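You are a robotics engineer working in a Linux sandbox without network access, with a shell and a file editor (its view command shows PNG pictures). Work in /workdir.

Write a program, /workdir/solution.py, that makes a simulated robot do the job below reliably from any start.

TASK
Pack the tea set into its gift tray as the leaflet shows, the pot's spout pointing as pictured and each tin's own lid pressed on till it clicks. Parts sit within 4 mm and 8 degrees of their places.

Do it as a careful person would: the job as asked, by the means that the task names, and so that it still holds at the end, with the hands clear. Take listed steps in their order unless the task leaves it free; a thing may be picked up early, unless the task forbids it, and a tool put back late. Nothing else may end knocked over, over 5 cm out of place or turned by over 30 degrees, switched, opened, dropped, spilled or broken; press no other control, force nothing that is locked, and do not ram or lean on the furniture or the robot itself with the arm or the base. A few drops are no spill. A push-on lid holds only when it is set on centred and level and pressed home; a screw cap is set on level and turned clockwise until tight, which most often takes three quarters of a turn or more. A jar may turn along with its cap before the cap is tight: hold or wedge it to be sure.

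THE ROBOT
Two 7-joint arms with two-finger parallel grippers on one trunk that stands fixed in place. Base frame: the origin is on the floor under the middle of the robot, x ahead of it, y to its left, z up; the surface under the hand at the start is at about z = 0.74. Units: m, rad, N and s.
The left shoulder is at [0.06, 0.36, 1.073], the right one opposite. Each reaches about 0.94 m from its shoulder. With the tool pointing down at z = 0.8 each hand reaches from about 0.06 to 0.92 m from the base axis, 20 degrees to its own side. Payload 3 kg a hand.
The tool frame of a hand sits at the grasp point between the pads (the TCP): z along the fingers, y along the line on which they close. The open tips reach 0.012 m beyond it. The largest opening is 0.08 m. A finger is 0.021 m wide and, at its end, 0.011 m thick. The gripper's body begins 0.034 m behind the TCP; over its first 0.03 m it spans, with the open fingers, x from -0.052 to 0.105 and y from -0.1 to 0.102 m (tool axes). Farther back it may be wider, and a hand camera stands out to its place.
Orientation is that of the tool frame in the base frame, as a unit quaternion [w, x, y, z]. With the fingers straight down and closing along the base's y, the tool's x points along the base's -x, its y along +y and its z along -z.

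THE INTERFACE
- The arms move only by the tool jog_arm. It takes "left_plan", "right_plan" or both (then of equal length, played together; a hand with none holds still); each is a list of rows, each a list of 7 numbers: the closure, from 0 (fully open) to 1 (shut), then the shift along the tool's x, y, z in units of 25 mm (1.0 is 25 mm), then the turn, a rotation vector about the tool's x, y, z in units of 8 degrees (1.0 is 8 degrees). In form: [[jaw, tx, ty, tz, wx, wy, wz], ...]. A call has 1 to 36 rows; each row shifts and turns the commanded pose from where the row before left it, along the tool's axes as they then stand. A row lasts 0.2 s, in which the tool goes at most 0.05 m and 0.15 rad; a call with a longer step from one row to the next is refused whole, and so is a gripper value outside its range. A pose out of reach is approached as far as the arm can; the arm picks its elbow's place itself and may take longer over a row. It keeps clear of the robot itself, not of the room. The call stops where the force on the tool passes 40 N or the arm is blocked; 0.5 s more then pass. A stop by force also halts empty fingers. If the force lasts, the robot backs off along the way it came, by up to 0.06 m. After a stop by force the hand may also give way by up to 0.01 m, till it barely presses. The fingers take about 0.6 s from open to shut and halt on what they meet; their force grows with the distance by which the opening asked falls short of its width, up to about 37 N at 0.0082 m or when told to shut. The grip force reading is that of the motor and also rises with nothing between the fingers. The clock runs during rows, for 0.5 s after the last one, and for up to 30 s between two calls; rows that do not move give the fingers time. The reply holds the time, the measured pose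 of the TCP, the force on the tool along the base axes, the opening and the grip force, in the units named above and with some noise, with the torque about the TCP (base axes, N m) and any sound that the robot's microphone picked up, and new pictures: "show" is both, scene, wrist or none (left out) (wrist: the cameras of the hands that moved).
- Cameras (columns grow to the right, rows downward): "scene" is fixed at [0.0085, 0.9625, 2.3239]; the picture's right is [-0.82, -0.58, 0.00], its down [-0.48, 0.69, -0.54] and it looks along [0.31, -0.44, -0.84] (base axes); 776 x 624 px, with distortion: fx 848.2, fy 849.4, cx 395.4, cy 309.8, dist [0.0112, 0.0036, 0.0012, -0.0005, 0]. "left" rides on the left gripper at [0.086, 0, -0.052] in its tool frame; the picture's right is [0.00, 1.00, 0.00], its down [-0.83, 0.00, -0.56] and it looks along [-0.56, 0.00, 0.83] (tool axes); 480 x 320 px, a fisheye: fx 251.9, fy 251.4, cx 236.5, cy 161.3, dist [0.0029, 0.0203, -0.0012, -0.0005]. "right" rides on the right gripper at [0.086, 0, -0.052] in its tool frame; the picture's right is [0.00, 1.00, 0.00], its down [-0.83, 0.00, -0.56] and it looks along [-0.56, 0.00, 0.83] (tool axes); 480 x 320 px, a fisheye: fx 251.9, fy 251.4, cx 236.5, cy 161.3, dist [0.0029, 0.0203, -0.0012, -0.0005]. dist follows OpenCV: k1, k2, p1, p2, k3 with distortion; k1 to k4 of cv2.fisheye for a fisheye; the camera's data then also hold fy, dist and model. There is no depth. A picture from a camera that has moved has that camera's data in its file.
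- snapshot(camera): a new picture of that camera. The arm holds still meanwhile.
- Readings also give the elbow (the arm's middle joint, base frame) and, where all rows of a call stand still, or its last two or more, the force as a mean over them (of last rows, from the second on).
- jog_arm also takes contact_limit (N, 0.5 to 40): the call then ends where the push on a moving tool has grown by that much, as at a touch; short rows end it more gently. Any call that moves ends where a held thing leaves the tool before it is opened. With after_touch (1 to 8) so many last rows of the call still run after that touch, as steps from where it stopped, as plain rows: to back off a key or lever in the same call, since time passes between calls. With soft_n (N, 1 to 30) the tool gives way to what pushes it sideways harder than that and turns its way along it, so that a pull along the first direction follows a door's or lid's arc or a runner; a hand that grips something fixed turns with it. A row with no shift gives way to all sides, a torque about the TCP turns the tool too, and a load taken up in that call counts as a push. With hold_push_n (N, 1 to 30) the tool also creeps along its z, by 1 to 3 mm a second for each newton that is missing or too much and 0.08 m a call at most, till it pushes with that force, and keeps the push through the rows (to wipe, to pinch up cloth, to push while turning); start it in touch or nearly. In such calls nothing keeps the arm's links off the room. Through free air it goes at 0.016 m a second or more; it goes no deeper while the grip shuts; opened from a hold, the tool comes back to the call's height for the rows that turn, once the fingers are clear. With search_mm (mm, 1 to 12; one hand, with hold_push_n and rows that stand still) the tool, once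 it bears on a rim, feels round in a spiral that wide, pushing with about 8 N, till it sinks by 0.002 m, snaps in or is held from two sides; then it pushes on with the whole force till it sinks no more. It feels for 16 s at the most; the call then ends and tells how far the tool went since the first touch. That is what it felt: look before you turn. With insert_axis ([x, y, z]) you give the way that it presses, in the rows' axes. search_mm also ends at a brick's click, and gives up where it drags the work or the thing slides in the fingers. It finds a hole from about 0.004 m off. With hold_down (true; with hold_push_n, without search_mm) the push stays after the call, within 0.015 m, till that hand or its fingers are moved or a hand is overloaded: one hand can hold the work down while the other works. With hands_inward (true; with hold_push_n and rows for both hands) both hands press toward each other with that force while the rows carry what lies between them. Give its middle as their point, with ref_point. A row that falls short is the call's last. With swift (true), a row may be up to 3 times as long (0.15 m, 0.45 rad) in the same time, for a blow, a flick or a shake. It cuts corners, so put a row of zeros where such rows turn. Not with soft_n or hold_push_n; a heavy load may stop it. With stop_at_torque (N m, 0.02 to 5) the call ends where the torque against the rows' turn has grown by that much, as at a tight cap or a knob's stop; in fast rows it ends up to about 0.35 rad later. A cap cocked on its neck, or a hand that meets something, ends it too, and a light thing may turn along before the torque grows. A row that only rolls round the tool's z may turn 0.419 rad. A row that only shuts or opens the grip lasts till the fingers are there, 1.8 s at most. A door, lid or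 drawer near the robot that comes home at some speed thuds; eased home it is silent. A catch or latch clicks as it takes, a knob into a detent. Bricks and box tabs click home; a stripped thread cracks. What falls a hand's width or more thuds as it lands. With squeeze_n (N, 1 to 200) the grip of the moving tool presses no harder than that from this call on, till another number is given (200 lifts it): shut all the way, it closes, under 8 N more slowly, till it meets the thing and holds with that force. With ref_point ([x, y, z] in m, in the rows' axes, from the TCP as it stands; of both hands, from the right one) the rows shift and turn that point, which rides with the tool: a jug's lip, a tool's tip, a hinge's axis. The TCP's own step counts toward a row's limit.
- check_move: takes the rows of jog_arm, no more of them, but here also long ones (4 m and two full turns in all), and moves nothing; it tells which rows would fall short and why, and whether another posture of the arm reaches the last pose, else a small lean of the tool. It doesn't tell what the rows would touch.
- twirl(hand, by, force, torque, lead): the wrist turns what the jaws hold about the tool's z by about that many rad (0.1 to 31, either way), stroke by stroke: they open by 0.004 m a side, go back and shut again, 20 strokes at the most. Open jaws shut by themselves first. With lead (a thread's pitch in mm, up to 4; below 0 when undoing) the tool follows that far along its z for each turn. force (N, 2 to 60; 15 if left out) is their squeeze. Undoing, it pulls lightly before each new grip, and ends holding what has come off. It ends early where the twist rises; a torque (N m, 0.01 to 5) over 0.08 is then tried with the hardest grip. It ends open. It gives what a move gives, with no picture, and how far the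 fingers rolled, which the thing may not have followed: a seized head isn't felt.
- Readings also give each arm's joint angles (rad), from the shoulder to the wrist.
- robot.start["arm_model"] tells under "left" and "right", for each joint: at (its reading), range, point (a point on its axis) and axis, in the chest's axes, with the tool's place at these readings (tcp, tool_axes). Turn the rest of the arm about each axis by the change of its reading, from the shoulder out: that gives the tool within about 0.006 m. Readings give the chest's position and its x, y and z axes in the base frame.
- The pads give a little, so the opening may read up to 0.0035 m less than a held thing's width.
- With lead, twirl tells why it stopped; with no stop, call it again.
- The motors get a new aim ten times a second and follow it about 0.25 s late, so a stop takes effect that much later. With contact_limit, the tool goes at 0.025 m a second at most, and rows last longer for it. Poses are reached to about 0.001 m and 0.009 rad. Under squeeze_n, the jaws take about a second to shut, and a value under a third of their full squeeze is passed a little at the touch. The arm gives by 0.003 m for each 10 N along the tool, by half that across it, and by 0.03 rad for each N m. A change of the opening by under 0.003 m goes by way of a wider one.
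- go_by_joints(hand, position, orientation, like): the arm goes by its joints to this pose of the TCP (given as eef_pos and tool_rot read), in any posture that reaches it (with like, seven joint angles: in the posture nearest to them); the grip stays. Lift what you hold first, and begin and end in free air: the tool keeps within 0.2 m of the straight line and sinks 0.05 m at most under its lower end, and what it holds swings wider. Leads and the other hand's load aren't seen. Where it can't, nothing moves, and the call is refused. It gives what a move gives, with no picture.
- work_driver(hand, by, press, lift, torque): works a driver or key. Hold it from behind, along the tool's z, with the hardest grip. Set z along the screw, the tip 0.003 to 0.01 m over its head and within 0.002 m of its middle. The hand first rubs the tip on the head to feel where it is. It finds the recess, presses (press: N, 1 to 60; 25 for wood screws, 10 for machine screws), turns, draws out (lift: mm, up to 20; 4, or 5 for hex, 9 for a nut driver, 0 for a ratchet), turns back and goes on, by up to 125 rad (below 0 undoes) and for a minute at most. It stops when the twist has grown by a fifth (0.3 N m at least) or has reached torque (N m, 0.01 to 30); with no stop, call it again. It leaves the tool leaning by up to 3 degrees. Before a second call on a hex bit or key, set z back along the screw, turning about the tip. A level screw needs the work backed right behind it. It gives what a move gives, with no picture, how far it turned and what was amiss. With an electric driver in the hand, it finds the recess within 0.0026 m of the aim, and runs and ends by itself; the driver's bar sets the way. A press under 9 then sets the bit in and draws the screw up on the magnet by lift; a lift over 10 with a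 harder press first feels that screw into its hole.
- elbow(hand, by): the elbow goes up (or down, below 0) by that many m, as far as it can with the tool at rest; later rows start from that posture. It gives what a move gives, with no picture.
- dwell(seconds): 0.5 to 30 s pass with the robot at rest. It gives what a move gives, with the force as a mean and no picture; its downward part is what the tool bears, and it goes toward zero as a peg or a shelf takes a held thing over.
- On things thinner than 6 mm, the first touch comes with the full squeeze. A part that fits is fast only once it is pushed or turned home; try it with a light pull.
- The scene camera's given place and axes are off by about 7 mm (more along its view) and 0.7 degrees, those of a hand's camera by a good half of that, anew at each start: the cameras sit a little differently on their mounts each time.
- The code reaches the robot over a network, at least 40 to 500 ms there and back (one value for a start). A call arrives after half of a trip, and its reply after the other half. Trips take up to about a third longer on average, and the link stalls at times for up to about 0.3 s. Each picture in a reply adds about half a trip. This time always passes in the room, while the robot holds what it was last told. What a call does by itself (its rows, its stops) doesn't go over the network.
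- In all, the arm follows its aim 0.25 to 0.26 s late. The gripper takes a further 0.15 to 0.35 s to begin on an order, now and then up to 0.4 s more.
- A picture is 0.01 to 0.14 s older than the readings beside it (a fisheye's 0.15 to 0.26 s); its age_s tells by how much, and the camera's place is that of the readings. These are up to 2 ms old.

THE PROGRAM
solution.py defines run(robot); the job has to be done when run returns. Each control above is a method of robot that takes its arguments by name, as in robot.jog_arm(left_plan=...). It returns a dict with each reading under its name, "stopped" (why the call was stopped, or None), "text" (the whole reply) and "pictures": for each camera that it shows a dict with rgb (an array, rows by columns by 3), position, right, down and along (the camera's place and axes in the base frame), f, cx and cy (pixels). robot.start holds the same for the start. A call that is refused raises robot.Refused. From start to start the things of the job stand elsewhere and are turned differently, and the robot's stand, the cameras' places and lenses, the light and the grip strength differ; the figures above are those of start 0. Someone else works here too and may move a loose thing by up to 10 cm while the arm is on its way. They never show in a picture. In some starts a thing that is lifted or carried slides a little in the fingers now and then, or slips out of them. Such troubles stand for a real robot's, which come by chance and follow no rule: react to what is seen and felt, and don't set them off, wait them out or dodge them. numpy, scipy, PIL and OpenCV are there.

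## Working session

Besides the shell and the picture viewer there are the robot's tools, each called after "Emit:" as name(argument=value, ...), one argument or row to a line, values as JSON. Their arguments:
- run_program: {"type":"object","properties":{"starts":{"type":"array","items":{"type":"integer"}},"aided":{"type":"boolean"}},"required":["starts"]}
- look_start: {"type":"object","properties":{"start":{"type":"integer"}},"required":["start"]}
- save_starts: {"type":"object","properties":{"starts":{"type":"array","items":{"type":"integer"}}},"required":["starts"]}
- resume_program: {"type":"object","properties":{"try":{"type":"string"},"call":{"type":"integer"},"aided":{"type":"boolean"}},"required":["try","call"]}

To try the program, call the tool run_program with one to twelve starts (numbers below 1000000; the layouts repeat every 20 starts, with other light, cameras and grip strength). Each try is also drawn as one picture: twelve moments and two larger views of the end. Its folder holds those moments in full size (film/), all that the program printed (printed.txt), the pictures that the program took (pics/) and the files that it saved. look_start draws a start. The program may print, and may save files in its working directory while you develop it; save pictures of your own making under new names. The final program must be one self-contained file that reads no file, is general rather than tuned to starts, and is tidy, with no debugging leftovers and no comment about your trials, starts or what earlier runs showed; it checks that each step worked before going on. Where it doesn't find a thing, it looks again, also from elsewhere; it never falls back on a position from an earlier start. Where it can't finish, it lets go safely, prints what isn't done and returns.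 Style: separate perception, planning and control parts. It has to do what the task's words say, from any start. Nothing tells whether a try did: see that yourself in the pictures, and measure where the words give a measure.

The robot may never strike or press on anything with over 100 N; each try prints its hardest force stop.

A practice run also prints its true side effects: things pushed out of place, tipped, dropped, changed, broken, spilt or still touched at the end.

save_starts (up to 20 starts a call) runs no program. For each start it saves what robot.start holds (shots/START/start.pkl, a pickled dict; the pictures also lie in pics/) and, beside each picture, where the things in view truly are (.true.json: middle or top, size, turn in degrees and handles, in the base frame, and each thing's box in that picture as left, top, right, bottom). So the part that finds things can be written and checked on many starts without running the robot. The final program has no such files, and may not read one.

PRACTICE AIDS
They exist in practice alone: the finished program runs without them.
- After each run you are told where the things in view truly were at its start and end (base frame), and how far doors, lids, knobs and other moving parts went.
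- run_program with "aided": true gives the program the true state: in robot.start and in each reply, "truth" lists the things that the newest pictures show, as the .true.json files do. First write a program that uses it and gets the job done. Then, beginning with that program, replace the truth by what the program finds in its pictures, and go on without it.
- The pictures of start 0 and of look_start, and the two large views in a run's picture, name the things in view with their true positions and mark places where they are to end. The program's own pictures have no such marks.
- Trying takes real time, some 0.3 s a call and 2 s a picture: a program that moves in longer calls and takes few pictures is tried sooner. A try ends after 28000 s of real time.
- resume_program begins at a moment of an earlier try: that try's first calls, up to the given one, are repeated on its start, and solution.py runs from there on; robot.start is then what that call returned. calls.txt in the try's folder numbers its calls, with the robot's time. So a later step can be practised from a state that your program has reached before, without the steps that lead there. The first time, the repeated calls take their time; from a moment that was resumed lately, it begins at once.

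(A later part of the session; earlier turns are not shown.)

```bash
cd /workdir && cat src/00_head.py src/20_shapes.py src/25_set.py src/30_view.py
```

```text
"""Packs the tea set into its gift tray in the order and the arrangement of the leaflet.

Perception  fits solid models of the tray and the parts to the pictures of the hand cameras.
Planning    picks a hand and a grasp that clear the surroundings at both ends of a move.
Control     carries the moves out and checks each of them by sight and by touch.

Lengths are in metres unless a name or a comment says mm. Poses are 4x4 matrices in the base frame.
"""
import itertools
from dataclasses import dataclass, field
from functools import cached_property

import cv2
import numpy as np
from scipy import ndimage
from scipy.linalg import block_diag
from scipy.spatial import ConvexHull
from scipy.spatial.transform import Rotation

MM = 1e-3
UP = np.array([0.0, 0.0, 1.0])
HANDS = ("left", "right")


# ======================================================================================
# Geometry
# ======================================================================================

def unit(v):
    return v / (np.linalg.norm(v, axis=-1, keepdims=True) + 1e-12)


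def turn(axis, degrees):
    """Rotation matrix about 'x', 'y', 'z' or a unit vector."""
    if isinstance(axis, str):
        axis = np.eye(3)["xyz".index(axis)]
    return Rotation.from_rotvec(np.radians(degrees) * np.asarray(axis)).as_matrix()


def pose_of(rotation=np.eye(3), position=(0, 0, 0)):
    pose = np.eye(4)
    pose[:3, :3], pose[:3, 3] = rotation, position
    return pose


def inverse(pose):
    return pose_of(pose[:3, :3].T, -pose[:3, :3].T @ pose[:3, 3])


def apply(pose, points):
    return points @ pose[:3, :3].T + pose[:3, 3]


def shifted(pose, by):
    return pose_of(pose[:3, :3], pose[:3, 3] + by)


def nudged(pose, step, pivot):
    """The pose shifted by step[:3] and turned by the rotation vector step[3:] about the pivot."""
    rotation = Rotation.from_rotvec(step[3:]).as_matrix()
    return pose_of(rotation @ pose[:3, :3], pivot + step[:3] + rotation @ (pose[:3, 3] - pivot))


def angle_between(a, b):
    return np.degrees(np.arccos(np.clip(unit(a) @ unit(b), -1, 1)))


def tilt_of(pose):
    return angle_between(pose[:3, 2], UP)


def heading_of(vector):
    return np.degrees(np.arctan2(vector[..., 1], vector[..., 0]))


def wrapped(degrees, period=360.0):
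    return (degrees + period / 2) % period - period / 2


def swing(a, b):
    """The smallest rotation that takes direction a to direction b."""
    axis = np.cross(a, b)
    if np.linalg.norm(axis) < 1e-9:
        axis = np.cross(a, [0.6, 0.8, 0.0])
    return turn(unit(axis), angle_between(a, b))


# ======================================================================================
# Perception: solid models
# ======================================================================================

@dataclass
class Patch:
    """A grid of surface points (mm) with their outward normals and their materials."""
    points: np.ndarray
    normals: np.ndarray
    materials: np.ndarray

    def __post_init__(self):
        self.materials = np.broadcast_to(self.materials, self.points.shape[:2]).astype(object)


@dataclass
class Seam:
    """Points (mm) where a material ends, the surface's normals there, and the directions out of the material."""
    points: np.ndarray
    normals: np.ndarray
    across: np.ndarray
    material: str


def resampled(outline, spacing=2.0, sharp=40.0):
    """Points along a 2D outline, its normals to the right, and the number of each point's segment.

    Normals blend across gentle bends; a sharp corner is listed once for each of its sides.
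    """
    outline = np.asarray(outline, float)
    steps = np.diff(outline, axis=0)
    flat = unit(steps) @ [[0, -1], [1, 0]]
    points, normals, segments = [], [], []
    for i, step in enumerate(steps):
        ends = [unit(flat[i] + flat[j]) if 0 <= j < len(flat) and angle_between(flat[i], flat[j]) < sharp
                else flat[i] for j in (i - 1, i + 1)]
        for t in np.linspace(0, 1, 1 + int(np.ceil(np.linalg.norm(step) / spacing))):
            point, normal = outline[i] + t * step, unit((1 - t) * ends[0] + t * ends[1])
            if t > 0 or not normals or not np.allclose(normal, normals[-1]):
                points.append(point)
                normals.append(normal)
                segments.append(i)
    return np.array(points), np.array(normals), segments


def lathe(*sections, sides=48):
    """A body of revolution from (material, [(radius, height), ...]) sections that join end to end."""
    outline = [point for _, points in sections for point in points]
    materials = [material for material, points in sections for _ in points][1:]
    points, normals, segments = resampled(outline)
    angles = np.linspace(0, 2 * np.pi, sides + 1)

    def spun(rz):
        return np.stack(np.broadcast_arrays(rz[:, :1] * np.cos(angles), rz[:, :1] * np.sin(angles), rz[:, 1:]), -1)
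    return Patch(spun(points), spun(normals), [[materials[i]] for i in segments])


def tube(material, path, heading=0.0):
    """A round limb along (reach, height, radius) points in the upright plane of that heading."""
    path = np.asarray(path, float)
    run = np.r_[0, np.cumsum(np.linalg.norm(np.diff(path[:, :2], axis=0), axis=1))]
    stops = np.linspace(0, run[-1], 2 + int(run[-1] / 1.5))
    reach, height, radius = (np.interp(stops, run, column) for column in path.T)
    spine = np.stack([reach, 0 * reach, height], -1)
    along = unit(np.gradient(spine, axis=0))
    angles = np.linspace(0, 2 * np.pi, 13)[:, None]
    normals = np.cos(angles) * [0, 1, 0] + np.sin(angles) * np.cross(along, [0, 1, 0])[:, None]
    points = spine[:, None] + radius[:, None, None] * normals
    points = np.concatenate([points, points[-1:], spine[-1] + 0 * points[-1:]])
    normals = np.concatenate([normals, along[-1] + 0 * normals[:2]])
    return Patch(points @ turn("z", heading).T, normals @ turn("z", heading).T, material)


def channel(material, outline, length):
    """A bar along x with that (y, z) cross-section."""
    section, across, _ = resampled(outline, spacing=3.0)
    xs = length / 2 * np.r_[-1, np.linspace(-1, 1, 28), 1]
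    points = np.stack(np.broadcast_arrays(xs, section[:, :1], section[:, 1:]), -1)
    normals = np.stack(np.broadcast_arrays(0 * xs, across[:, :1], across[:, 1:]), -1)
    normals[:, 0], normals[:, -1] = (-1, 0, 0), (1, 0, 0)
    return Patch(points, normals, material)


def with_lip(patch, start, reach, width):
    """The vessel with a pouring lip drawn out towards -x above the height 'start'."""
    x, y, z = np.moveaxis(patch.points, -1, 0)
    share = np.clip((z - start) / (z.max() - start), 0, 1) ** 2 * np.exp(-(np.degrees(np.arctan2(y, -x)) / width) ** 2)
    points = patch.points + share[..., None] * reach * unit(patch.points * [1, 1, 0])
    around = unit(np.gradient(points, axis=1))
    normals = unit(patch.normals - around * (patch.normals * around).sum(-1, keepdims=True))
    return Patch(points, normals, patch.materials)


class Shape:
    """A part's surface, in a frame with the origin under its foot and z along its axis.

    'grips' lists where the pads may bear, the best first: the height, and how far beyond the TCP that lies (mm).
    'period' is the turn about z after which it looks the same again, or None if it is round.
    'flat_ends' tells that it may also be gripped by its two ends.
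    """

    def __init__(self, patches, grips, period=None, seams=(), flat_ends=False):
        self.grips, self.period, self.seams, self.flat_ends = np.array(grips) * MM, period, seams, flat_ends
        self.points = np.concatenate([p.points.reshape(-1, 3) for p in patches]) * MM
        self.normals = np.concatenate([p.normals.reshape(-1, 3) for p in patches])
        self.materials = np.array([MATERIAL_INDEX[name] for p in patches for name in p.materials.ravel()])
        self.height = self.points[:, 2].max()
        self.centre = UP * self.height / 2
        self.reach = np.linalg.norm(self.points - self.centre, axis=1).max()
        self.long = self.reach > 3 * self.height
        self.links = self._links(patches)
        self._fill(patches)
        cells = np.round(self.points / (3 * MM) + self.normals * 0.3).astype(int)
        self.sparse = np.unique(cells, axis=0, return_index=True)[1]
        self.sparse = self.sparse[np.argsort(self.sparse * 0.618034 % 1)]
        self.cloud = self.points[self.sparse]
        self.hull = np.unique(ConvexHull(self.cloud[:300]).equations.round(5), axis=0)

    @staticmethod
    def _links(patches):
        """Index pairs of neighbouring grid points."""
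        links, first = [], 0
        for patch in patches:
            rows, columns = patch.points.shape[:2]
            index = first + np.arange(rows * columns).reshape(rows, columns)
            links += [np.c_[index[:-1].ravel(), index[1:].ravel()], np.c_[index[:, :-1].ravel(), index[:, 1:].ravel()]]
            first += index.size
        return np.concatenate(links).T

    def _fill(self, patches):
        """Marks the 1 mm cells that the surface runs through."""
        self.corner = np.floor(self.points.min(0) / MM) - 2
        self.cells = np.zeros((np.ceil(self.points.max(0) / MM) - self.corner + 3).astype(int), bool)
        for patch in patches:
            fine = cv2.resize(patch.points, None, fx=7, fy=5, interpolation=cv2.INTER_LINEAR)
            self.cells[tuple(np.round(fine.reshape(-1, 3) - self.corner).astype(int).T)] = True

    def blocks(self, points, eye):
        """Whether the surface lies between each point and the eye (all in the shape's frame)."""
        rays = unit(eye - points)
        nearest = ((self.centre - points) * rays).sum(1)
        first = np.maximum(nearest - self.reach, 0)
        steps = np.arange(0, 2 * self.reach / MM, 1.2, dtype=np.float32)
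        start = ((points + rays * first[:, None]) / MM - self.corner + 0.5).astype(np.float32)
        index = 0
        for axis, size in enumerate(self.cells.shape):
            along = start[:, axis, None] + rays[:, axis, None].astype(np.float32) * steps
            index = index * size + np.clip(along.astype(np.int32), 0, size - 1)
        return self.cells.ravel()[index].any(1)

    def outline(self, eye):
        """The visible contour: its points, their outward directions across the line of sight, and materials."""
        facing = (self.normals * (eye - self.points)).sum(1)
        front = facing > 0
        a, b = self.links[:, front[self.links[0]] != front[self.links[1]]]
        t = (facing[a] / (facing[a] - facing[b]))[:, None]
        points = self.points[a] * (1 - t) + self.points[b] * t
        directions = unit(self.normals[a] * (1 - t) + self.normals[b] * t)
        materials, normals = self.materials[np.where(front[a], a, b)], directions
        for seam in self.seams:
            sight = unit(eye - seam.points * MM)
            seen = (sight * seam.normals).sum(1) > 0.25
            points = np.r_[points, seam.points[seen] * MM]
            directions = np.r_[directions, unit(np.cross(sight, np.cross(seam.across, seam.normals)))[seen]]
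            normals = np.r_[normals, seam.normals[seen]]
            materials = np.r_[materials, np.full(seen.sum(), MATERIAL_INDEX[seam.material])]
        seen = ~self.blocks(points + 1.3 * MM * normals, eye)
        return points[seen], directions[seen], materials[seen]

    def face(self, eye, count=200):
        """A sample of the visible surface points and their materials."""
        index = self.sparse[(self.normals[self.sparse] * unit(eye - self.cloud)).sum(1) > 0.3][:count]
        index = index[~self.blocks(self.points[index] + 1.3 * MM * self.normals[index], eye)]
        return self.points[index], self.materials[index]

def radial(degrees):
    angles = np.radians(degrees)
    return np.stack([np.cos(angles), np.sin(angles), 0 * angles], -1)


def tin_shape(colour):
    """A coloured can with a bare neck and two opposite labels, which have the colour of the neck."""
    body = lathe((colour, [(0, 0), (18.4, 0), (18.4, 35), (16.8, 35)]), ("steel", [(16.8, 42.6), (15.8, 44), (0, 44)]))
    x, y, z = np.moveaxis(body.points, -1, 0)
    body.materials[(abs(y) > abs(x) * 1.1) & (z > 13) & (z < 31.5)] = "steel"
    ring = radial(np.arange(0, 360, 7.5))
    sides = np.repeat(radial(np.array([48, 132, 228, 312])), 7, axis=0)
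    away = np.cross(UP, sides) * np.repeat([-1, 1, -1, 1], 7)[:, None]
    seams = [Seam(16.8 * ring + 35 * UP, ring, np.tile(UP, (len(ring), 1)), colour),
             Seam(18.4 * sides + np.tile(np.linspace(15, 29.5, 7), 4)[:, None] * UP, sides, away, "steel")]
    return Shape([body], grips=[(28, 5), (31, 0), (28, 8), (14, 7)], period=180, seams=seams, flat_ends=True)


def tin_lid_shape(colour):
    body = lathe((colour, [(0, 11.5), (17.2, 11.5), (17.2, 0), (18.6, 0), (18.6, 12.2), (17.8, 13), (0, 13)]))
    return Shape([body], grips=[(8, 7), (9, 9), (5, 8)])


def cup_shape(colour):
    body = lathe((colour, [(0, 0), (12.2, 0), (12.3, 3), (16, 7), (19, 13), (21, 22), (22.2, 31.6), (21.6, 32.6),
                           (20.5, 32.6), (19.9, 31.6), (18.5, 22), (16.5, 13), (11, 6), (0, 4.5)]))
    return Shape([body], grips=[(30, 1), (27, 5), (22, 6)])


def pot_shape():
    body = lathe(("clay", [(0, 0), (16.4, 0), (20.9, 5), (25, 12), (27.3, 20), (27, 29), (23.5, 37), (16.9, 42.4),
                           (15.4, 42.4)]), ("hollow", [(15.4, 40), (25, 24), (14, 3), (0, 3)]))
    spout = tube("clay", [(27, 20.2, 4.9), (36.8, 26.4, 4.5), (40.6, 34, 3.7), (46.4, 40.4, 2.9)], 180)
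    handle = tube("clay", [(25, 34.5, 2.5), (35, 34.4, 2.5), (42.6, 32, 2.5), (44.6, 26.5, 2.5), (41.5, 21.9, 2.5),
                           (35, 19.1, 2.5), (27, 17.5, 2.5)])
    return Shape([body, spout, handle], grips=[(24, 4)], period=360)


def pot_lid_shape():
    body = lathe(("clay", [(0, 0), (13.5, 0), (13.5, 7), (18.9, 7), (18.9, 8.6), (13, 12), (5.5, 14.6), (5.5, 22.8),
                           (3, 24.5), (0, 25)]))
    return Shape([body], grips=[(19, 9), (21, 9), (8, 8)])


def jug_shape():
    body = lathe(("cream", [(0, 0), (16.3, 0), (19.1, 5), (21.9, 13), (22.8, 22), (21.7, 33), (20.1, 44), (21.1, 50.7),
                            (20.5, 51.7), (18.7, 51.7), (18.1, 50.7), (17.8, 44), (20, 22), (13, 4), (0, 3)]), sides=72)
    return Shape([with_lip(body, start=42, reach=3.7, width=17)], grips=[(26, 5), (32, 4)], period=360)


def tortoise_shape():
    body = lathe(("brown", [(0, 0), (18.2, 0), (18.2, 13.2), (9, 13.2), (9, 17.3), (13.5, 17.3), (12.9, 21), (10.9, 26),
                            (6.3, 30), (0, 31.7)]))
    head = tube("brown", [(11, 18.7, 4), (17.7, 24.4, 2.9)], -90)
    legs = [tube("brown", [(10, 17.1, 2.4), (17.2, 13.7, 2.4)], heading) for heading in (43, 137, -43, -137)]
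    return Shape([body, head, *legs], grips=[(20, 8), (21, 9), (8, 8)], period=360)


def scoop_shape():
    half = [(4.3, 0), (9.8, 3.5), (11.8, 8), (12.9, 13.4), (10.1, 13.4), (9.3, 8), (7.5, 4.5), (3, 2.5)]
    body = channel("bamboo", [(0, 0), *half, *[(-y, z) for y, z in reversed(half)], (0, 0)], 108)
    return Shape([body], grips=[(12.5, 7), (6, 8)], period=180)


# ======================================================================================
# Perception: cameras
# ======================================================================================

OPENING = 0.08
PALM_BOXES = MM * np.array([  # lowest and highest corner in the tool frame
    [(-35, -102, -46), (35, 102, -34)],
    [(-53, -102, -120), (53, 102, -46)],
    [(-53, -53, -260), (53, 53, -120)],
    [(68, -20, -85), (96, 20, -44)],
    [(96, -20, -95), (115, 20, -56)]])
FINGER_BOXES = MM * np.array([  # the same, with y counted from the face of the pad
    [(-10.5, 0, -7), (10.5, 11.5, 12)],
    [(-10.5, 3, -20), (10.5, 20, -7)],
    [(-10.5, 5, -34), (10.5, 27, -20)]])


def finger_boxes(width):
    boxes = FINGER_BOXES + [0, width / 2, 0]
    return np.concatenate([boxes, np.sort(boxes * [1, -1, 1], axis=1)])


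def corners_of(boxes):
    picks = np.array(list(itertools.product((0, 1), repeat=3)))
    return boxes[:, picks, np.arange(3)]


def given_pose(picture):
    axes = np.array([picture["right"], picture["down"], picture["along"]], float).T
    return pose_of(Rotation.from_matrix(axes).as_matrix(), picture["position"])


def sample(image, pixels):
    """Bilinear samples of an image at an array of (column, row) places."""
    pixels = np.asarray(pixels, np.float32)
    flat = pixels.reshape(-1, 2)
    rows = np.resize(flat, (len(flat) // 1000 + 1, 1000, 2) if len(flat) > 1000 else (1, max(len(flat), 1), 2))
    values = cv2.remap(image, rows, None, cv2.INTER_LINEAR, borderMode=cv2.BORDER_REPLICATE)
    return values.reshape(-1, *image.shape[2:])[:len(flat)].reshape(*pixels.shape[:-1], *image.shape[2:])


@dataclass
class Camera:
    """A hand camera: its nominal mount, the mount's measured error and the colour it gives the grey board."""
    mount: np.ndarray
    error: np.ndarray = field(default_factory=lambda: np.eye(4))
    grey: np.ndarray = field(default_factory=lambda: np.full(3, 115.0))


class View:
    """One picture of a hand camera."""

    def __init__(self, picture, camera, width):
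        self.camera = camera
        self.rgb = np.asarray(picture["rgb"])[..., :3]
        self.given = given_pose(picture)
        self.tool = self.given @ inverse(camera.mount)
        self.focal = np.array([picture["f"], picture["fy"]], float)
        self.middle = np.array([picture["cx"], picture["cy"]], float)
        self.distortion = np.r_[np.asarray(picture["dist"], float)[3::-1], 1]
        self.smooth = cv2.GaussianBlur(self.rgb.astype(np.float32), (0, 0), 0.7)
        self.width = width
        self.update_mask()

    @property
    def pose(self):
        return self.given @ self.camera.error

    @property
    def eye(self):
        return self.pose[:3, 3]

    @cached_property
    def balanced(self):
        return self.smooth / self.camera.grey.astype(np.float32)

    @cached_property
    def shares(self):
        return material_shares(self.balanced)

    def share(self, materials, pixels):
        """How likely (0 to 1) the pixels in each row show that row's material."""
        result = np.zeros(pixels.shape[:-1], np.float32)
        for material in np.unique(materials):
            result[materials == material] = sample(self.shares[material], pixels[materials == material]) / 255
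        return result

    def project(self, points):
        local = apply(inverse(self.pose), points)
        radius = np.hypot(local[..., 0], local[..., 1]) + 1e-12
        angle = np.arctan2(radius, local[..., 2])
        scale = angle * np.polyval(self.distortion, angle ** 2) / radius
        return local[..., :2] * scale[..., None] * self.focal + self.middle

    def update_mask(self):
        """Marks the pixels that the robot's own hand leaves clear."""
        clear = np.zeros(self.rgb.shape[:2], np.uint8)
        clear[2:-2, 2:-2] = 1
        margin = np.array([[-1.5, -0.5, -1.5], [1.5, 0.5, 1.5]]) * MM
        for corners in corners_of(finger_boxes(self.width) + margin):
            hull = cv2.convexHull(self.project(apply(self.tool, corners)).astype(np.int32))
            cv2.fillConvexPoly(clear, hull, 0)
        brim = self.project(apply(self.tool, np.linspace([0.02, -0.11, -0.031], [0.02, 0.11, -0.031], 30)))
        below = [[brim[-1, 0], 2 * clear.shape[0]], [brim[0, 0], 2 * clear.shape[0]]]
        cv2.fillPoly(clear, [np.r_[brim, below].astype(np.int32)], 0)
        self.clear = clear

    def sees(self, pixels):
        return sample(self.clear, pixels) > 0

    def across(self, points, directions):
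        """The points' pixels, the image directions of their 3D directions, and pixels per metre along those."""
        pixels = self.project(points)
        step = self.project(points + directions * MM) - pixels
        return pixels, unit(step), np.linalg.norm(step, axis=1) / MM


class Plan:
    """A level grid of square cells, onto which pictures are laid as if seen from straight above."""

    def __init__(self, centre, half_size, cell):
        self.cell = cell
        self.corner = np.asarray(centre[:2]) - half_size
        xs, ys = (self.corner[i] + np.arange(0, 2 * half_size[i], cell) for i in (0, 1))
        self.xy = np.stack(np.meshgrid(xs, ys, indexing="ij"), -1)
        self.shape = self.xy.shape[:2]

    def index(self, points):
        cells = np.round((points[..., :2] - self.corner) / self.cell).astype(int)
        return np.clip(cells[..., 0], 0, self.shape[0] - 1), np.clip(cells[..., 1], 0, self.shape[1] - 1)

    def lay(self, view, height):
        """Each cell's pixel in the view, and a weight that favours steep, close and unhidden sight."""
        points = np.dstack([self.xy, np.full(self.shape, height)]).astype(np.float32)
        pixels = view.project(points).astype(np.float32)
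        steepness = (view.eye[2] - height) ** 2 / ((view.eye - points) ** 2).sum(-1)
        return pixels, (cv2.remap(view.clear, pixels, None, cv2.INTER_NEAREST) * steepness ** 2).astype(np.float32)

    def mosaic(self, views, images, height):
        """The weighted mean of one image per view, and the summed weight."""
        total, weights = 0, 0
        for view, image in zip(views, images):
            pixels, weight = self.lay(view, height)
            total = total + sample(image, pixels).reshape(*self.shape, -1) * weight[..., None]
            weights = weights + weight
        return total / (weights[..., None] + 1e-6), weights


def edge_offsets(strength, steps, spread):
    """For each row of edge strengths along a search line: the best edge's place, and its strength."""
    best = (strength * np.exp(-0.5 * (steps / spread) ** 2)).argmax(1)
    peak = strength[np.arange(len(best)), best]
    weight = np.clip(strength - 0.7 * peak[:, None], 0, None) * (abs(steps - steps[best, None]) < 1.4)
    return (weight @ steps) / (weight.sum(1) + 1e-9), peak


def profiles(image, pixels, normals, reach):
    """The change of an image over 2 px, every half pixel along each normal, and the places of those."""
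    steps = np.arange(-np.ceil(reach) - 1, np.ceil(reach) + 1.1, 0.5)
    values = sample(image, pixels[:, None] + steps[:, None] * normals[:, None])
    return values[:, 4:] - values[:, :-4], steps[2:-2]


def robust_step(jacobian, offsets, weights, scale, stiffness, pull=0.0):
    """Weighted least squares that discounts outliers, with a prior given by its stiffness matrix and its pull."""
    step = np.zeros(jacobian.shape[1])
    for _ in range(5):
        weight = weights / (1 + ((offsets - jacobian @ step) / scale) ** 2)
        normal = jacobian.T @ (jacobian * weight[:, None]) + stiffness
        step = np.linalg.solve(normal, jacobian.T @ (weight * offsets) + pull)
    return step
```

```bash
cd /workdir && cat src/33_tray.py src/35_fit.py src/37_leaflet.py; head -30 src/15_colour.py; tail -22 src/15_colour.py
```

```text
# ======================================================================================
# Perception: the tray, which also serves to calibrate the cameras
# ======================================================================================

# The tray's frame lies in the middle of its top, x to the right and y to the back of the leaflet's top view.
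TRAY_HALF = np.array([188.0, 109.5]) * MM
TRAY_TOP = 0.7705
TRAY_THICKNESS = 18 * MM
BOARD_THICKNESS = 12 * MM
POCKETS = {  # x, y, radius in mm
    "pot": (-113.5, 55.4, 27.1), "jug": (-21.6, 63.3, 23.2), "tortoise": (-11.8, -5.9, 20.2),
    **{f"tin {i + 1}": (41.55 + 51.32 * i, 63.25, 20.0) for i in range(3)},
    **{f"cup {i + 1}": (57.27 * (i - 2.5), -69.0, 20.2) for i in range(6)}}
SLOT = (97.8, -4.3, 55.7, 14.7)  # x, y, half length, half width in mm
POCKET_DEPTH, SLOT_DEPTH = 10 * MM, 5.5 * MM


def pocket_rims():
    """Points on the rims of the round pockets, and the outward direction at each."""
    outward = radial(np.arange(0, 360, 11.25))
    points = [(np.array([x, y, 0]) + radius * outward) * MM for x, y, radius in POCKETS.values()]
    return np.concatenate(points), np.tile(outward, (len(POCKETS), 1))


def rim_edges(view, tray, reach, parts=()):
    """Where the view shows the pockets' rims: points, directions, pixels per metre and offsets in pixels."""
    points, outward = pocket_rims()
    points, outward = apply(tray, points), outward @ tray[:3, :3].T
    sight = unit(view.eye - points)
    directions = unit(np.cross(np.cross(UP, outward), sight))
    pixels, normals, scale = view.across(points, directions)
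    seen = view.sees(pixels) & (sight[:, 2] > 0.35) & ~hidden(points, view.eye, parts)
    points, directions, pixels, normals, scale = (a[seen] for a in (points, directions, pixels, normals, scale))
    change, steps = profiles(view.smooth[..., 0], pixels, normals, reach)
    offsets, strength = edge_offsets(change, steps, reach)
    weights = 1.0 * (strength > 0.05 * view.camera.grey[0])
    return points, directions, scale, offsets, weights


def hidden(points, eye, solids):
    """Whether any of the solids stands between each point and the eye."""
    return np.any([np.zeros(len(points), bool), *(solid.hides(points, eye) for solid in solids)], axis=0)


def within(pose, half_size, points):
    """Whether points lie over the rectangle of that pose and half size."""
    return (abs((points[..., :2] - pose[:2, 3]) @ pose[:2, :2]) < half_size).all(-1)


@dataclass
class Felt:
    """The tray as something that hides what is sunk in it."""
    pose: np.ndarray

    def hides(self, points, _):
        return within(self.pose, TRAY_HALF, points) & (points[:, 2] < self.pose[2, 3] + MM)


def fit_tray(views, tray, reaches, parts=(), firmness=1.0, calibrate=False):
    """Fits the level tray to its pockets' rims, and on request the mount of the views' camera as well.

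    Returns the tray's pose and the share of the visible rim that agrees with it.
    """
    prior = firmness * np.r_[1e3, 1e3, 1e5, 1e3]
    stiffness = np.diag(np.r_[prior, np.repeat([1e5, 1e4] if calibrate else [1e14, 1e14], 3)])
    moved = np.zeros(4)
    for reach in reaches:
        rows, offsets, weights = [], [], []
        for view in views:
            points, directions, scale, offset, weight = rim_edges(view, tray, reach, parts)
            axes = -view.pose[:3, :3]
            rows.append(scale[:, None] * np.c_[directions, np.cross(points - tray[:3, 3], directions)[:, 2],
                                               directions @ axes, np.cross(points - view.eye, directions) @ axes])
            offsets.append(offset)
            weights.append(weight)
        rows, offsets, weights = map(np.concatenate, (rows, offsets, weights))
        step = robust_step(rows, offsets, weights, max(0.3, reach / 5), stiffness, np.r_[-prior * moved, np.zeros(6)])
        tray, moved = nudged(tray, np.r_[step[:3], 0, 0, step[3]], tray[:3, 3]), moved + step[:4]
        if calibrate:
            views[0].camera.error = views[0].camera.error @ nudged(np.eye(4), step[4:], np.zeros(3))
    agreeing = (weights * (abs(offsets - rows @ step) < 1.0)).sum()
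    return tray, agreeing / max(len(offsets), 12)


def spot_tray(views, height):
    """The tray's rough pose from the patch of wine-red felt and its dark pockets, or None."""
    images = []
    for view in views:
        red, green, blue = np.moveaxis(np.log(view.smooth + 5), -1, 0)
        wine = red + blue - 2 * green
        felt = (wine > np.percentile(wine, 25) + 0.4) & (red > green + 0.25)
        images.append(np.dstack([felt, red - cv2.blur(red, (61, 61))]).astype(np.float32))
    plan = Plan((0.55, 0.1), np.array([0.6, 0.9]), 4 * MM)
    mosaic, weight = plan.mosaic(views, images, height)
    felt = ((mosaic[..., 0] - 0.5) * (weight > 0.02)).astype(np.float32)
    shade = (mosaic[..., 1] * mosaic[..., 0]).astype(np.float32)
    grid = np.moveaxis(np.mgrid[-62:63, -62:63], 0, -1) * plan.cell
    best, pose = 0.2, None
    for heading in range(0, 360, 3):
        local = grid @ turn("z", heading)[:2, :2]
        inside = (abs(local) < TRAY_HALF).all(-1)
        border = (abs(local) < TRAY_HALF + 0.02).all(-1) & ~inside
        pockets = np.any([np.hypot(*(local / MM - (x, y)).T).T < radius for x, y, radius in POCKETS.values()], 0)
        outline = inside / inside.sum() - 0.5 * border / border.sum()
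        pattern = inside / inside.sum() - pockets / pockets.sum()
        score = cv2.filter2D(felt, -1, outline) + cv2.filter2D(shade, -1, pattern)
        if score.max() > best:
            best = score.max()
            pose = pose_of(turn("z", heading), (*plan.xy.reshape(-1, 2)[score.argmax()], height))
    return pose


def board_grey(views, tray):
    """The colour that one camera's views give the grey board around the tray."""
    plan = Plan(tray[:3, 3], np.array([0.35, 0.35]), 8 * MM)
    local = abs(apply(inverse(tray), np.dstack([plan.xy, np.zeros(plan.shape)]))[..., :2])
    ring = (local < TRAY_HALF + (0.15, 0.03)).all(-1) & ~(local < TRAY_HALF + 0.02).all(-1)
    colours = []
    for view in views:
        pixels, weight = plan.lay(view, tray[2, 3] - TRAY_THICKNESS)
        colours.append(sample(view.smooth, pixels[ring & (weight > 0.15)]))
    return np.median(np.concatenate(colours), axis=0)



# ======================================================================================
# Perception: the pose of one part
# ======================================================================================

@dataclass(eq=False)
class Solid:
    """A shape at a pose."""
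    shape: Shape
    pose: np.ndarray = None
    score: float = 0.0

    @property
    def middle(self):
        return apply(self.pose, self.shape.centre)

    @property
    def cloud(self):
        return apply(self.pose, self.shape.cloud)

    def hides(self, points, eye, margin=1.5 * MM):
        """Whether it stands between each point and the eye, or nearly so."""
        back = inverse(self.pose)
        points, eye = apply(back, points), apply(back, eye)
        rays, towards = unit(eye - points), self.shape.centre - points
        aside = towards - rays * np.maximum((towards * rays).sum(1), 0)[:, None]
        near = np.linalg.norm(aside, axis=1) < self.shape.reach + margin
        if near.any():
            near[near] = self.shape.blocks(points[near] + margin * unit(aside[near]), eye)
        return near


def best_of(fits):
    return max(fits, key=lambda fit: fit.score)


def placed(shape, rotation, middle):
    return pose_of(rotation, middle - rotation @ shape.centre)


def best_views(views, point, count):
    """The views that show the surroundings of a point most closely, steeply and wholly."""
    ring = point + 0.018 * radial(np.arange(0, 360, 45))
    merits = [view.sees(view.project(ring)).mean() ** 2 * max(unit(view.eye - point)[2], 0)
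              / np.linalg.norm(view.eye - point) for view in views]
    return [views[i] for i in np.argsort(merits)[::-1][:count] if merits[i] > 0.4]


class Contour:
    """A shape's contour in one view, with the edges that the picture shows within reach (m) of it."""

    def __init__(self, shape, pose, view, reach, others=()):
        points, directions, materials = shape.outline(apply(inverse(pose), view.eye))
        points, directions = apply(pose, points), directions @ pose[:3, :3].T
        pixels, normals, scale = view.across(points, directions)
        seen = view.sees(pixels) & view.sees(pixels + 3 * normals) & ~hidden(points, view.eye, others)
        self.visible = seen.mean() if len(seen) else 0.0
        seen = np.flatnonzero(seen)[::1 + seen.sum() // 160]
        self.points, self.directions, self.scale = points[seen], directions[seen], scale[seen]
        self.pixels, self.normals, self.materials = pixels[seen], normals[seen], materials[seen]
        self.reach = max(2.0, reach * view.focal[0] / np.linalg.norm(view.eye - apply(pose, shape.centre)))
        self.offsets, self.strength = self._edges(view) if len(seen) else (np.zeros(0), np.zeros(0))

    def _edges(self, view):
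        change, steps = profiles(view.balanced, self.pixels, self.normals, self.reach)
        grey = change.mean(-1)
        contrast = np.sqrt(grey ** 2 + 4 * ((change - grey[..., None]) ** 2).sum(-1))
        contrast = contrast / (sample(view.balanced, self.pixels).mean(-1, keepdims=True) + 0.25)
        line = self.pixels[:, None] + np.arange(steps[0] - 2.5, steps[-1] + 2.6, 0.5)[:, None] * self.normals[:, None]
        share = view.share(self.materials, line)
        belonging = ndimage.uniform_filter1d(0.25 + share[:, :-10] * (1 - 0.5 * share[:, 10:]), 7, axis=1)
        return edge_offsets(contrast / (contrast + 0.4) * belonging, steps, self.reach)

    def matches(self):
        """For each point, how surely (0 to 1) there is an edge right at it, but for a small shift of the view."""
        shift = robust_step(self.normals, self.offsets, self.strength, 1.0, np.eye(2) * (1 + self.strength.sum() / 8))
        misses = (self.offsets - self.normals @ shift) / (0.45 * self.reach)
        return np.minimum(self.strength / 0.2, 1) * np.exp(-0.5 * misses ** 2)


def spread(shift, tilt, spin, axes=np.eye(3)):
    """The stiffness of a prior with those spreads: shifts (mm) along the axes, degrees about x and y, and about z."""
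    deviations = np.r_[np.broadcast_to(shift, 3) * MM, np.radians(np.r_[np.broadcast_to(tilt, 2), spin])]
    frame = np.kron(np.eye(2), axes)
    return frame @ np.diag(deviations ** -2.0) @ frame.T


FREE = spread(30, 60, 60)


def fit_shape(shape, pose, views, reaches, prior=FREE, others=(), expected=None):
    """Moves a shape till its contours lie on the pictures' edges; the prior ties it to the expected pose.

    The arm's own errors shift each view by a pixel or so, which is allowed for.
    """
    expected = pose if expected is None else expected
    slack = np.eye(2 * len(views)) * 1.5
    for reach in reaches:
        pivot = apply(pose, shape.centre)
        contours = [Contour(shape, pose, view, reach * MM, others) for view in views]
        rows = np.concatenate([c.scale[:, None] * np.c_[c.directions, np.cross(c.points - pivot, c.directions)]
                               for c in contours])
        rows = np.c_[rows, block_diag(*[c.normals for c in contours])]
        offsets = np.concatenate([c.offsets for c in contours])
        weights = np.concatenate([c.strength * 150 * c.visible / max(len(c.strength), 1) for c in contours])
        tolerance = np.concatenate([np.full(len(c.offsets), c.reach / 3) for c in contours])
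        back = np.r_[apply(expected, shape.centre) - pivot,
                     Rotation.from_matrix(expected[:3, :3] @ pose[:3, :3].T).as_rotvec()]
        stiffness = block_diag(prior + spread(reach, 4 * reach, 4 * reach), slack)
        step = robust_step(rows, offsets, weights, tolerance, stiffness, np.r_[prior @ back, 0 * slack[0]])
        pose = nudged(pose, step[:6], pivot)
    return pose


def fringe(shape, pose, view):
    """Points just outside a shape's silhouette, and the material inside each."""
    eye = apply(inverse(pose), view.eye)
    points, directions, materials = shape.outline(eye)
    points = (points + 4 * MM * directions)[::3]
    outside = ~shape.blocks(points + 2 * shape.reach * unit(points - eye), eye)
    return apply(pose, points[outside]), materials[::3][outside]


def agreement(shape, pose, views, others=()):
    """How well the views bear a pose out (0 to 1): edges on its contour, its colours inside and not outside."""
    edges, spill, weight, inside = 0.0, 0.0, 0.0, []
    for view in views:
        contour = Contour(shape, pose, view, 1.6 * MM, others)
        if contour.visible < 0.15:
            continue
        face, materials = shape.face(apply(inverse(pose), view.eye))
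        samples = []
        for points, materials in ((apply(pose, face), materials), fringe(shape, pose, view)):
            pixels = view.project(points)
            seen = view.sees(pixels) & ~hidden(points, view.eye, others)
            samples.append((materials[seen], view.share(materials[seen], pixels[seen])))
        inside.append(samples[0])
        spill += contour.visible * samples[1][1].sum() / max(len(samples[1][1]), 1)
        edges += contour.visible * contour.matches().mean()
        weight += contour.visible
    if not inside:
        return 0.0
    materials, shares = map(np.concatenate, zip(*inside))
    counts = np.bincount(materials)
    votes = np.minimum(counts, 30)
    filling = np.exp(votes @ np.log((np.bincount(materials, shares) + 0.5) / (counts + 1)) / max(votes.sum(), 1))
    return edges / max(weight, 0.4) * np.sqrt(filling * (1 - spill / weight))


def slide(shape, pose, views):
    """Slides a pose over the ground to where the shape's colours fill it best; also returns how well they do."""
    steps = np.linspace(-0.55, 0.55, 11) * shape.reach
    shifts = np.stack(np.meshgrid(steps, steps, 0), -1).reshape(-1, 3)
    total, weight = 0, 0.3
    for view in views:
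        face, materials = shape.face(apply(inverse(pose), view.eye), 120)
        middle = apply(pose, shape.centre)
        moves = view.project(middle + shifts) - view.project(middle)
        for sign, (points, materials) in ((1, (apply(pose, face), materials)), (-0.8, fringe(shape, pose, view))):
            pixels = view.project(points)[:, None] + moves
            rarity = np.maximum(np.bincount(materials)[materials], 4) ** -0.5
            seen = view.sees(pixels) * rarity[:, None] / (rarity.sum() + 1e-9)
            total = total + sign * (view.share(materials, pixels) * seen).sum(0)
            weight = weight + 0.5 * seen.sum(0)
    merit = total / weight
    return shifted(pose, shifts[merit.argmax()]), merit.max()


def spun(pose, degrees):
    return pose @ pose_of(turn("z", degrees))


def best_spin(shape, pose, views, others=()):
    """The pose turned about the shape's own axis to where its spout, lip, head or labels match."""
    for angles in (np.arange(0, shape.period, 12), np.arange(-8, 9, 2)):
        pose = spun(pose, angles[np.argmax([agreement(shape, spun(pose, angle), views, others) for angle in angles])])
    return pose


def attitudes(shape, stance):
    """Rotations from which to start fitting a part that is 'upright', 'leaning' or 'lying'."""
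    if shape.long:
        rolls = {"upright": (0,), "leaning": (-25, 25), "lying": (-65, 65, 180)}[stance]
        return [turn("z", heading) @ turn("x", roll) for heading in range(0, 180, 15) for roll in rolls]
    rings = {"upright": [(0, 1)], "leaning": [(10, 3), (28, 6)], "lying": [(55, 10), (90, 12), (125, 8), (180, 1)]}
    return [turn(radial(np.array(360 * i / count)), tilt) for tilt, count in rings[stance] for i in range(count)]


def resolve(shape, place, views, ground, others, stance):
    """The best pose of a part that rests near a place in that stance, as a Solid with its score."""
    def fitted(pose, reaches, spin=60):
        prior = spread((30, 30, 4), 0.1 if stance == "upright" else 30, 60) + spread(1e3, 1e3, spin, pose[:3, :3])
        pose = fit_shape(shape, pose, views, reaches, prior, others)
        return Solid(shape, pose, agreement(shape, pose, views, others))

    trials = []
    for rotation in attitudes(shape, stance):
        middle = np.r_[place[:2], ground - ((shape.cloud - shape.centre) @ rotation[2]).min()]
        trials.append(slide(shape, placed(shape, rotation, middle), views[:3]))
    trials.sort(key=lambda trial: -trial[1])
    fits = [fitted(pose, (6, 4, 3, 2)) for pose, merit in trials[:1 if stance == "upright" else 9] if merit > 0.12]
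    fits = sorted((fit for fit in fits if fit.score > 0.15), key=lambda fit: -fit.score)[:2]
    if shape.period and not shape.long:
        fits = [fitted(best_spin(shape, fit.pose, views[:2], others), (3, 2, 2, 1.5), spin=0.7) for fit in fits]
    else:
        fits = [fitted(fit.pose, (3, 2, 2, 1.5, 1.5)) for fit in fits]
    return best_of([Solid(shape), *fits])


def colour_map(plan, views, height, names=MATERIALS, masks=None):
    """For each cell of a plan, how likely it holds each of the named materials, and how well it was seen."""
    total, weights = np.zeros((len(names), *plan.shape), np.float32), np.zeros(plan.shape, np.float32)
    for i, view in enumerate(views):
        pixels, weight = plan.lay(view, height)
        if masks:
            weight *= cv2.remap(masks[i], pixels, None, cv2.INTER_NEAREST)
        weights += weight
        for layer, name in zip(total, names):
            layer += cv2.remap(view.shares[MATERIAL_INDEX[name]], pixels, None, cv2.INTER_LINEAR) * weight
    return total / (255 * weights + 5), weights


def likely_places(shape, plan, colours, count):
    """The places at which a shape's colours gather into a spot of about its size, the likeliest first."""
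    own = np.unique(shape.materials)
    layer = np.minimum(colours[own].sum(0), 1)
    near, wide = (cv2.GaussianBlur(layer, (0, 0), sigma / plan.cell)
                  for sigma in shape.reach * np.array([0.35, 0.85]))
    merit = near - wide
    for material in own:
        merit = merit * np.clip(0.2 + cv2.GaussianBlur(colours[material], (0, 0), 0.012 / plan.cell) * 8, 0, 1)
    peaks = (merit == ndimage.maximum_filter(merit, int(0.035 / plan.cell))) & (merit > 0.04)
    return plan.xy[peaks][np.argsort(-merit[peaks])[:count]]


# ======================================================================================
# The job as the leaflet shows it
# ======================================================================================

@dataclass(eq=False)
class Part(Solid):
    name: str = ""
    seat: np.ndarray = None  # its pose when packed, in the frame of the tray or of its base
    base: Solid = None  # the part that it is the lid of
    clicks: bool = False
    clicked: bool = False
    packed: bool = False


def leaflet_parts():
    """The parts in the order of the leaflet's steps. Their shapes' axes are drawn parallel to the tray's."""
    def in_pocket(name, shape, pocket):
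        x, y, _ = POCKETS[pocket]
        return Part(shape, name=name, seat=pose_of(position=(x * MM, y * MM, -POCKET_DEPTH)))

    def lid_of(base, shape, height, clicks):
        return Part(shape, name=f"lid of the {base.name}", seat=pose_of(position=height * MM * UP), base=base,
                    clicks=clicks)

    pot = in_pocket("pot", pot_shape(), "pot")
    colours = ("red", "green", "black")
    tins = [in_pocket(f"{colour} tin", tin_shape(colour), f"tin {i + 1}") for i, colour in enumerate(colours)]
    glazes = {"green": cup_shape("celadon"), "white": cup_shape("white"), "blue": cup_shape("blue")}
    return [pot, lid_of(pot, pot_lid_shape(), 35.9, clicks=False), in_pocket("jug", jug_shape(), "jug"), *tins,
            *[lid_of(tin, tin_lid_shape(colour), 35.0, clicks=True) for tin, colour in zip(tins, colours)],
            Part(scoop_shape(), name="scoop", seat=pose_of(position=(SLOT[0] * MM, SLOT[1] * MM, -SLOT_DEPTH))),
            in_pocket("tortoise", tortoise_shape(), "tortoise"),
            *[in_pocket(f"cup {i + 1} ({glaze})", glazes[glaze], f"cup {i + 1}")
              for i, glaze in enumerate(("green", "white", "blue", "blue", "white", "green"))]]


# ======================================================================================
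# Perception: colours
# ======================================================================================

# Colours are judged against the grey board, on logarithmic scales. A material has a few typical looks: hue (degrees),
# saturation, its spread along and across that hue, brightness, its spread, and how common the look is.
MATERIALS = {
    "board": [(147, 0.01, 0.018, 0.014, 0.10, 0.20, 0.94),
              (-56, 0.03, 0.026, 0.022, -0.37, 0.22, 0.03)],
    "wood": [(-57, 0.39, 0.035, 0.018, 0.23, 0.19, 0.59),
             (-57, 0.42, 0.029, 0.016, 0.13, 0.20, 0.38)],
    "felt": [(1, 0.63, 0.045, 0.021, -0.36, 0.20, 0.80),
             (4, 0.48, 0.054, 0.022, -0.95, 0.26, 0.15)],
    "celadon": [(-142, 0.35, 0.052, 0.022, -0.35, 0.29, 0.60),
                (-135, 0.24, 0.042, 0.043, 0.00, 0.26, 0.35)],
    "white": [(-60, 0.06, 0.024, 0.014, 0.33, 0.26, 0.59),
              (-61, 0.09, 0.024, 0.015, -0.14, 0.27, 0.39),
              (-56, 0.18, 0.046, 0.018, 0.16, 0.26, 0.02)],
    "blue": [(113, 0.32, 0.121, 0.048, -0.37, 0.32, 0.53),
             (128, 0.69, 0.079, 0.041, -0.88, 0.30, 0.40)],
    "clay": [(-25, 0.53, 0.038, 0.026, -0.34, 0.21, 0.50),
             (-23, 0.47, 0.045, 0.019, -0.21, 0.22, 0.38),
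             (-19, 0.36, 0.064, 0.019, -0.13, 0.28, 0.10)],
    "hollow": [(-18, 0.81, 0.180, 0.067, -1.65, 0.38, 0.90)],
    "cream": [(-66, 0.24, 0.038, 0.017, 0.18, 0.24, 0.61),
              (-65, 0.33, 0.035, 0.019, -0.18, 0.23, 0.26),
              (-67, 0.42, 0.050, 0.018, -0.59, 0.22, 0.13)],
    "steel": [(-57, 0.18, 0.044, 0.018, 0.00, 0.22, 0.73),
LOOK_ALIKES = [  # in glare or shade, the first may pass for the second; how much that counts
    ("steel", "white", 0.7), ("white", "steel", 0.5), ("cream", "steel", 0.3), ("green", "celadon", 0.3),
    ("red", "felt", 0.25), ("red", "hollow", 0.7), ("hollow", "clay", 0.6), ("hollow", "red", 0.6),
    ("clay", "hollow", 0.7), ("black", "brown", 0.3)]


def material_shares(balanced):
    """For each material an image of how likely (0 to 255) each pixel shows it; 'balanced' is 1 on the board."""
    red, green, blue = np.moveaxis(np.log(balanced + 0.06), -1, 0)
    a, b, brightness = red - green, blue - green, np.log(balanced.mean(-1) + 0.06)
    odds = np.zeros((len(MATERIALS), *a.shape), np.float32)
    for layer, looks in zip(odds, MATERIALS.values()):
        for hue, saturation, along, across, bright, spread, weight in looks:
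            cos, sin = np.cos(np.radians(hue), dtype=np.float32), np.sin(np.radians(hue), dtype=np.float32)
            distance = (((a * cos + b * sin - saturation) / along) ** 2 + ((b * cos - a * sin) / across) ** 2
                        + ((brightness - bright) / spread) ** 2)
            layer += np.square(np.square(1 / (1 + distance / 5))) * (weight / (along * across * spread))
    odds[:3] *= 2.5  # the ground fills most of a picture
    shares, total = odds.copy(), odds.sum(0) + 2
    for material, alike, weight in LOOK_ALIKES:
        shares[MATERIAL_INDEX[material]] += weight * odds[MATERIAL_INDEX[alike]]
    return (shares * (255 / total)).astype(np.uint8)
```

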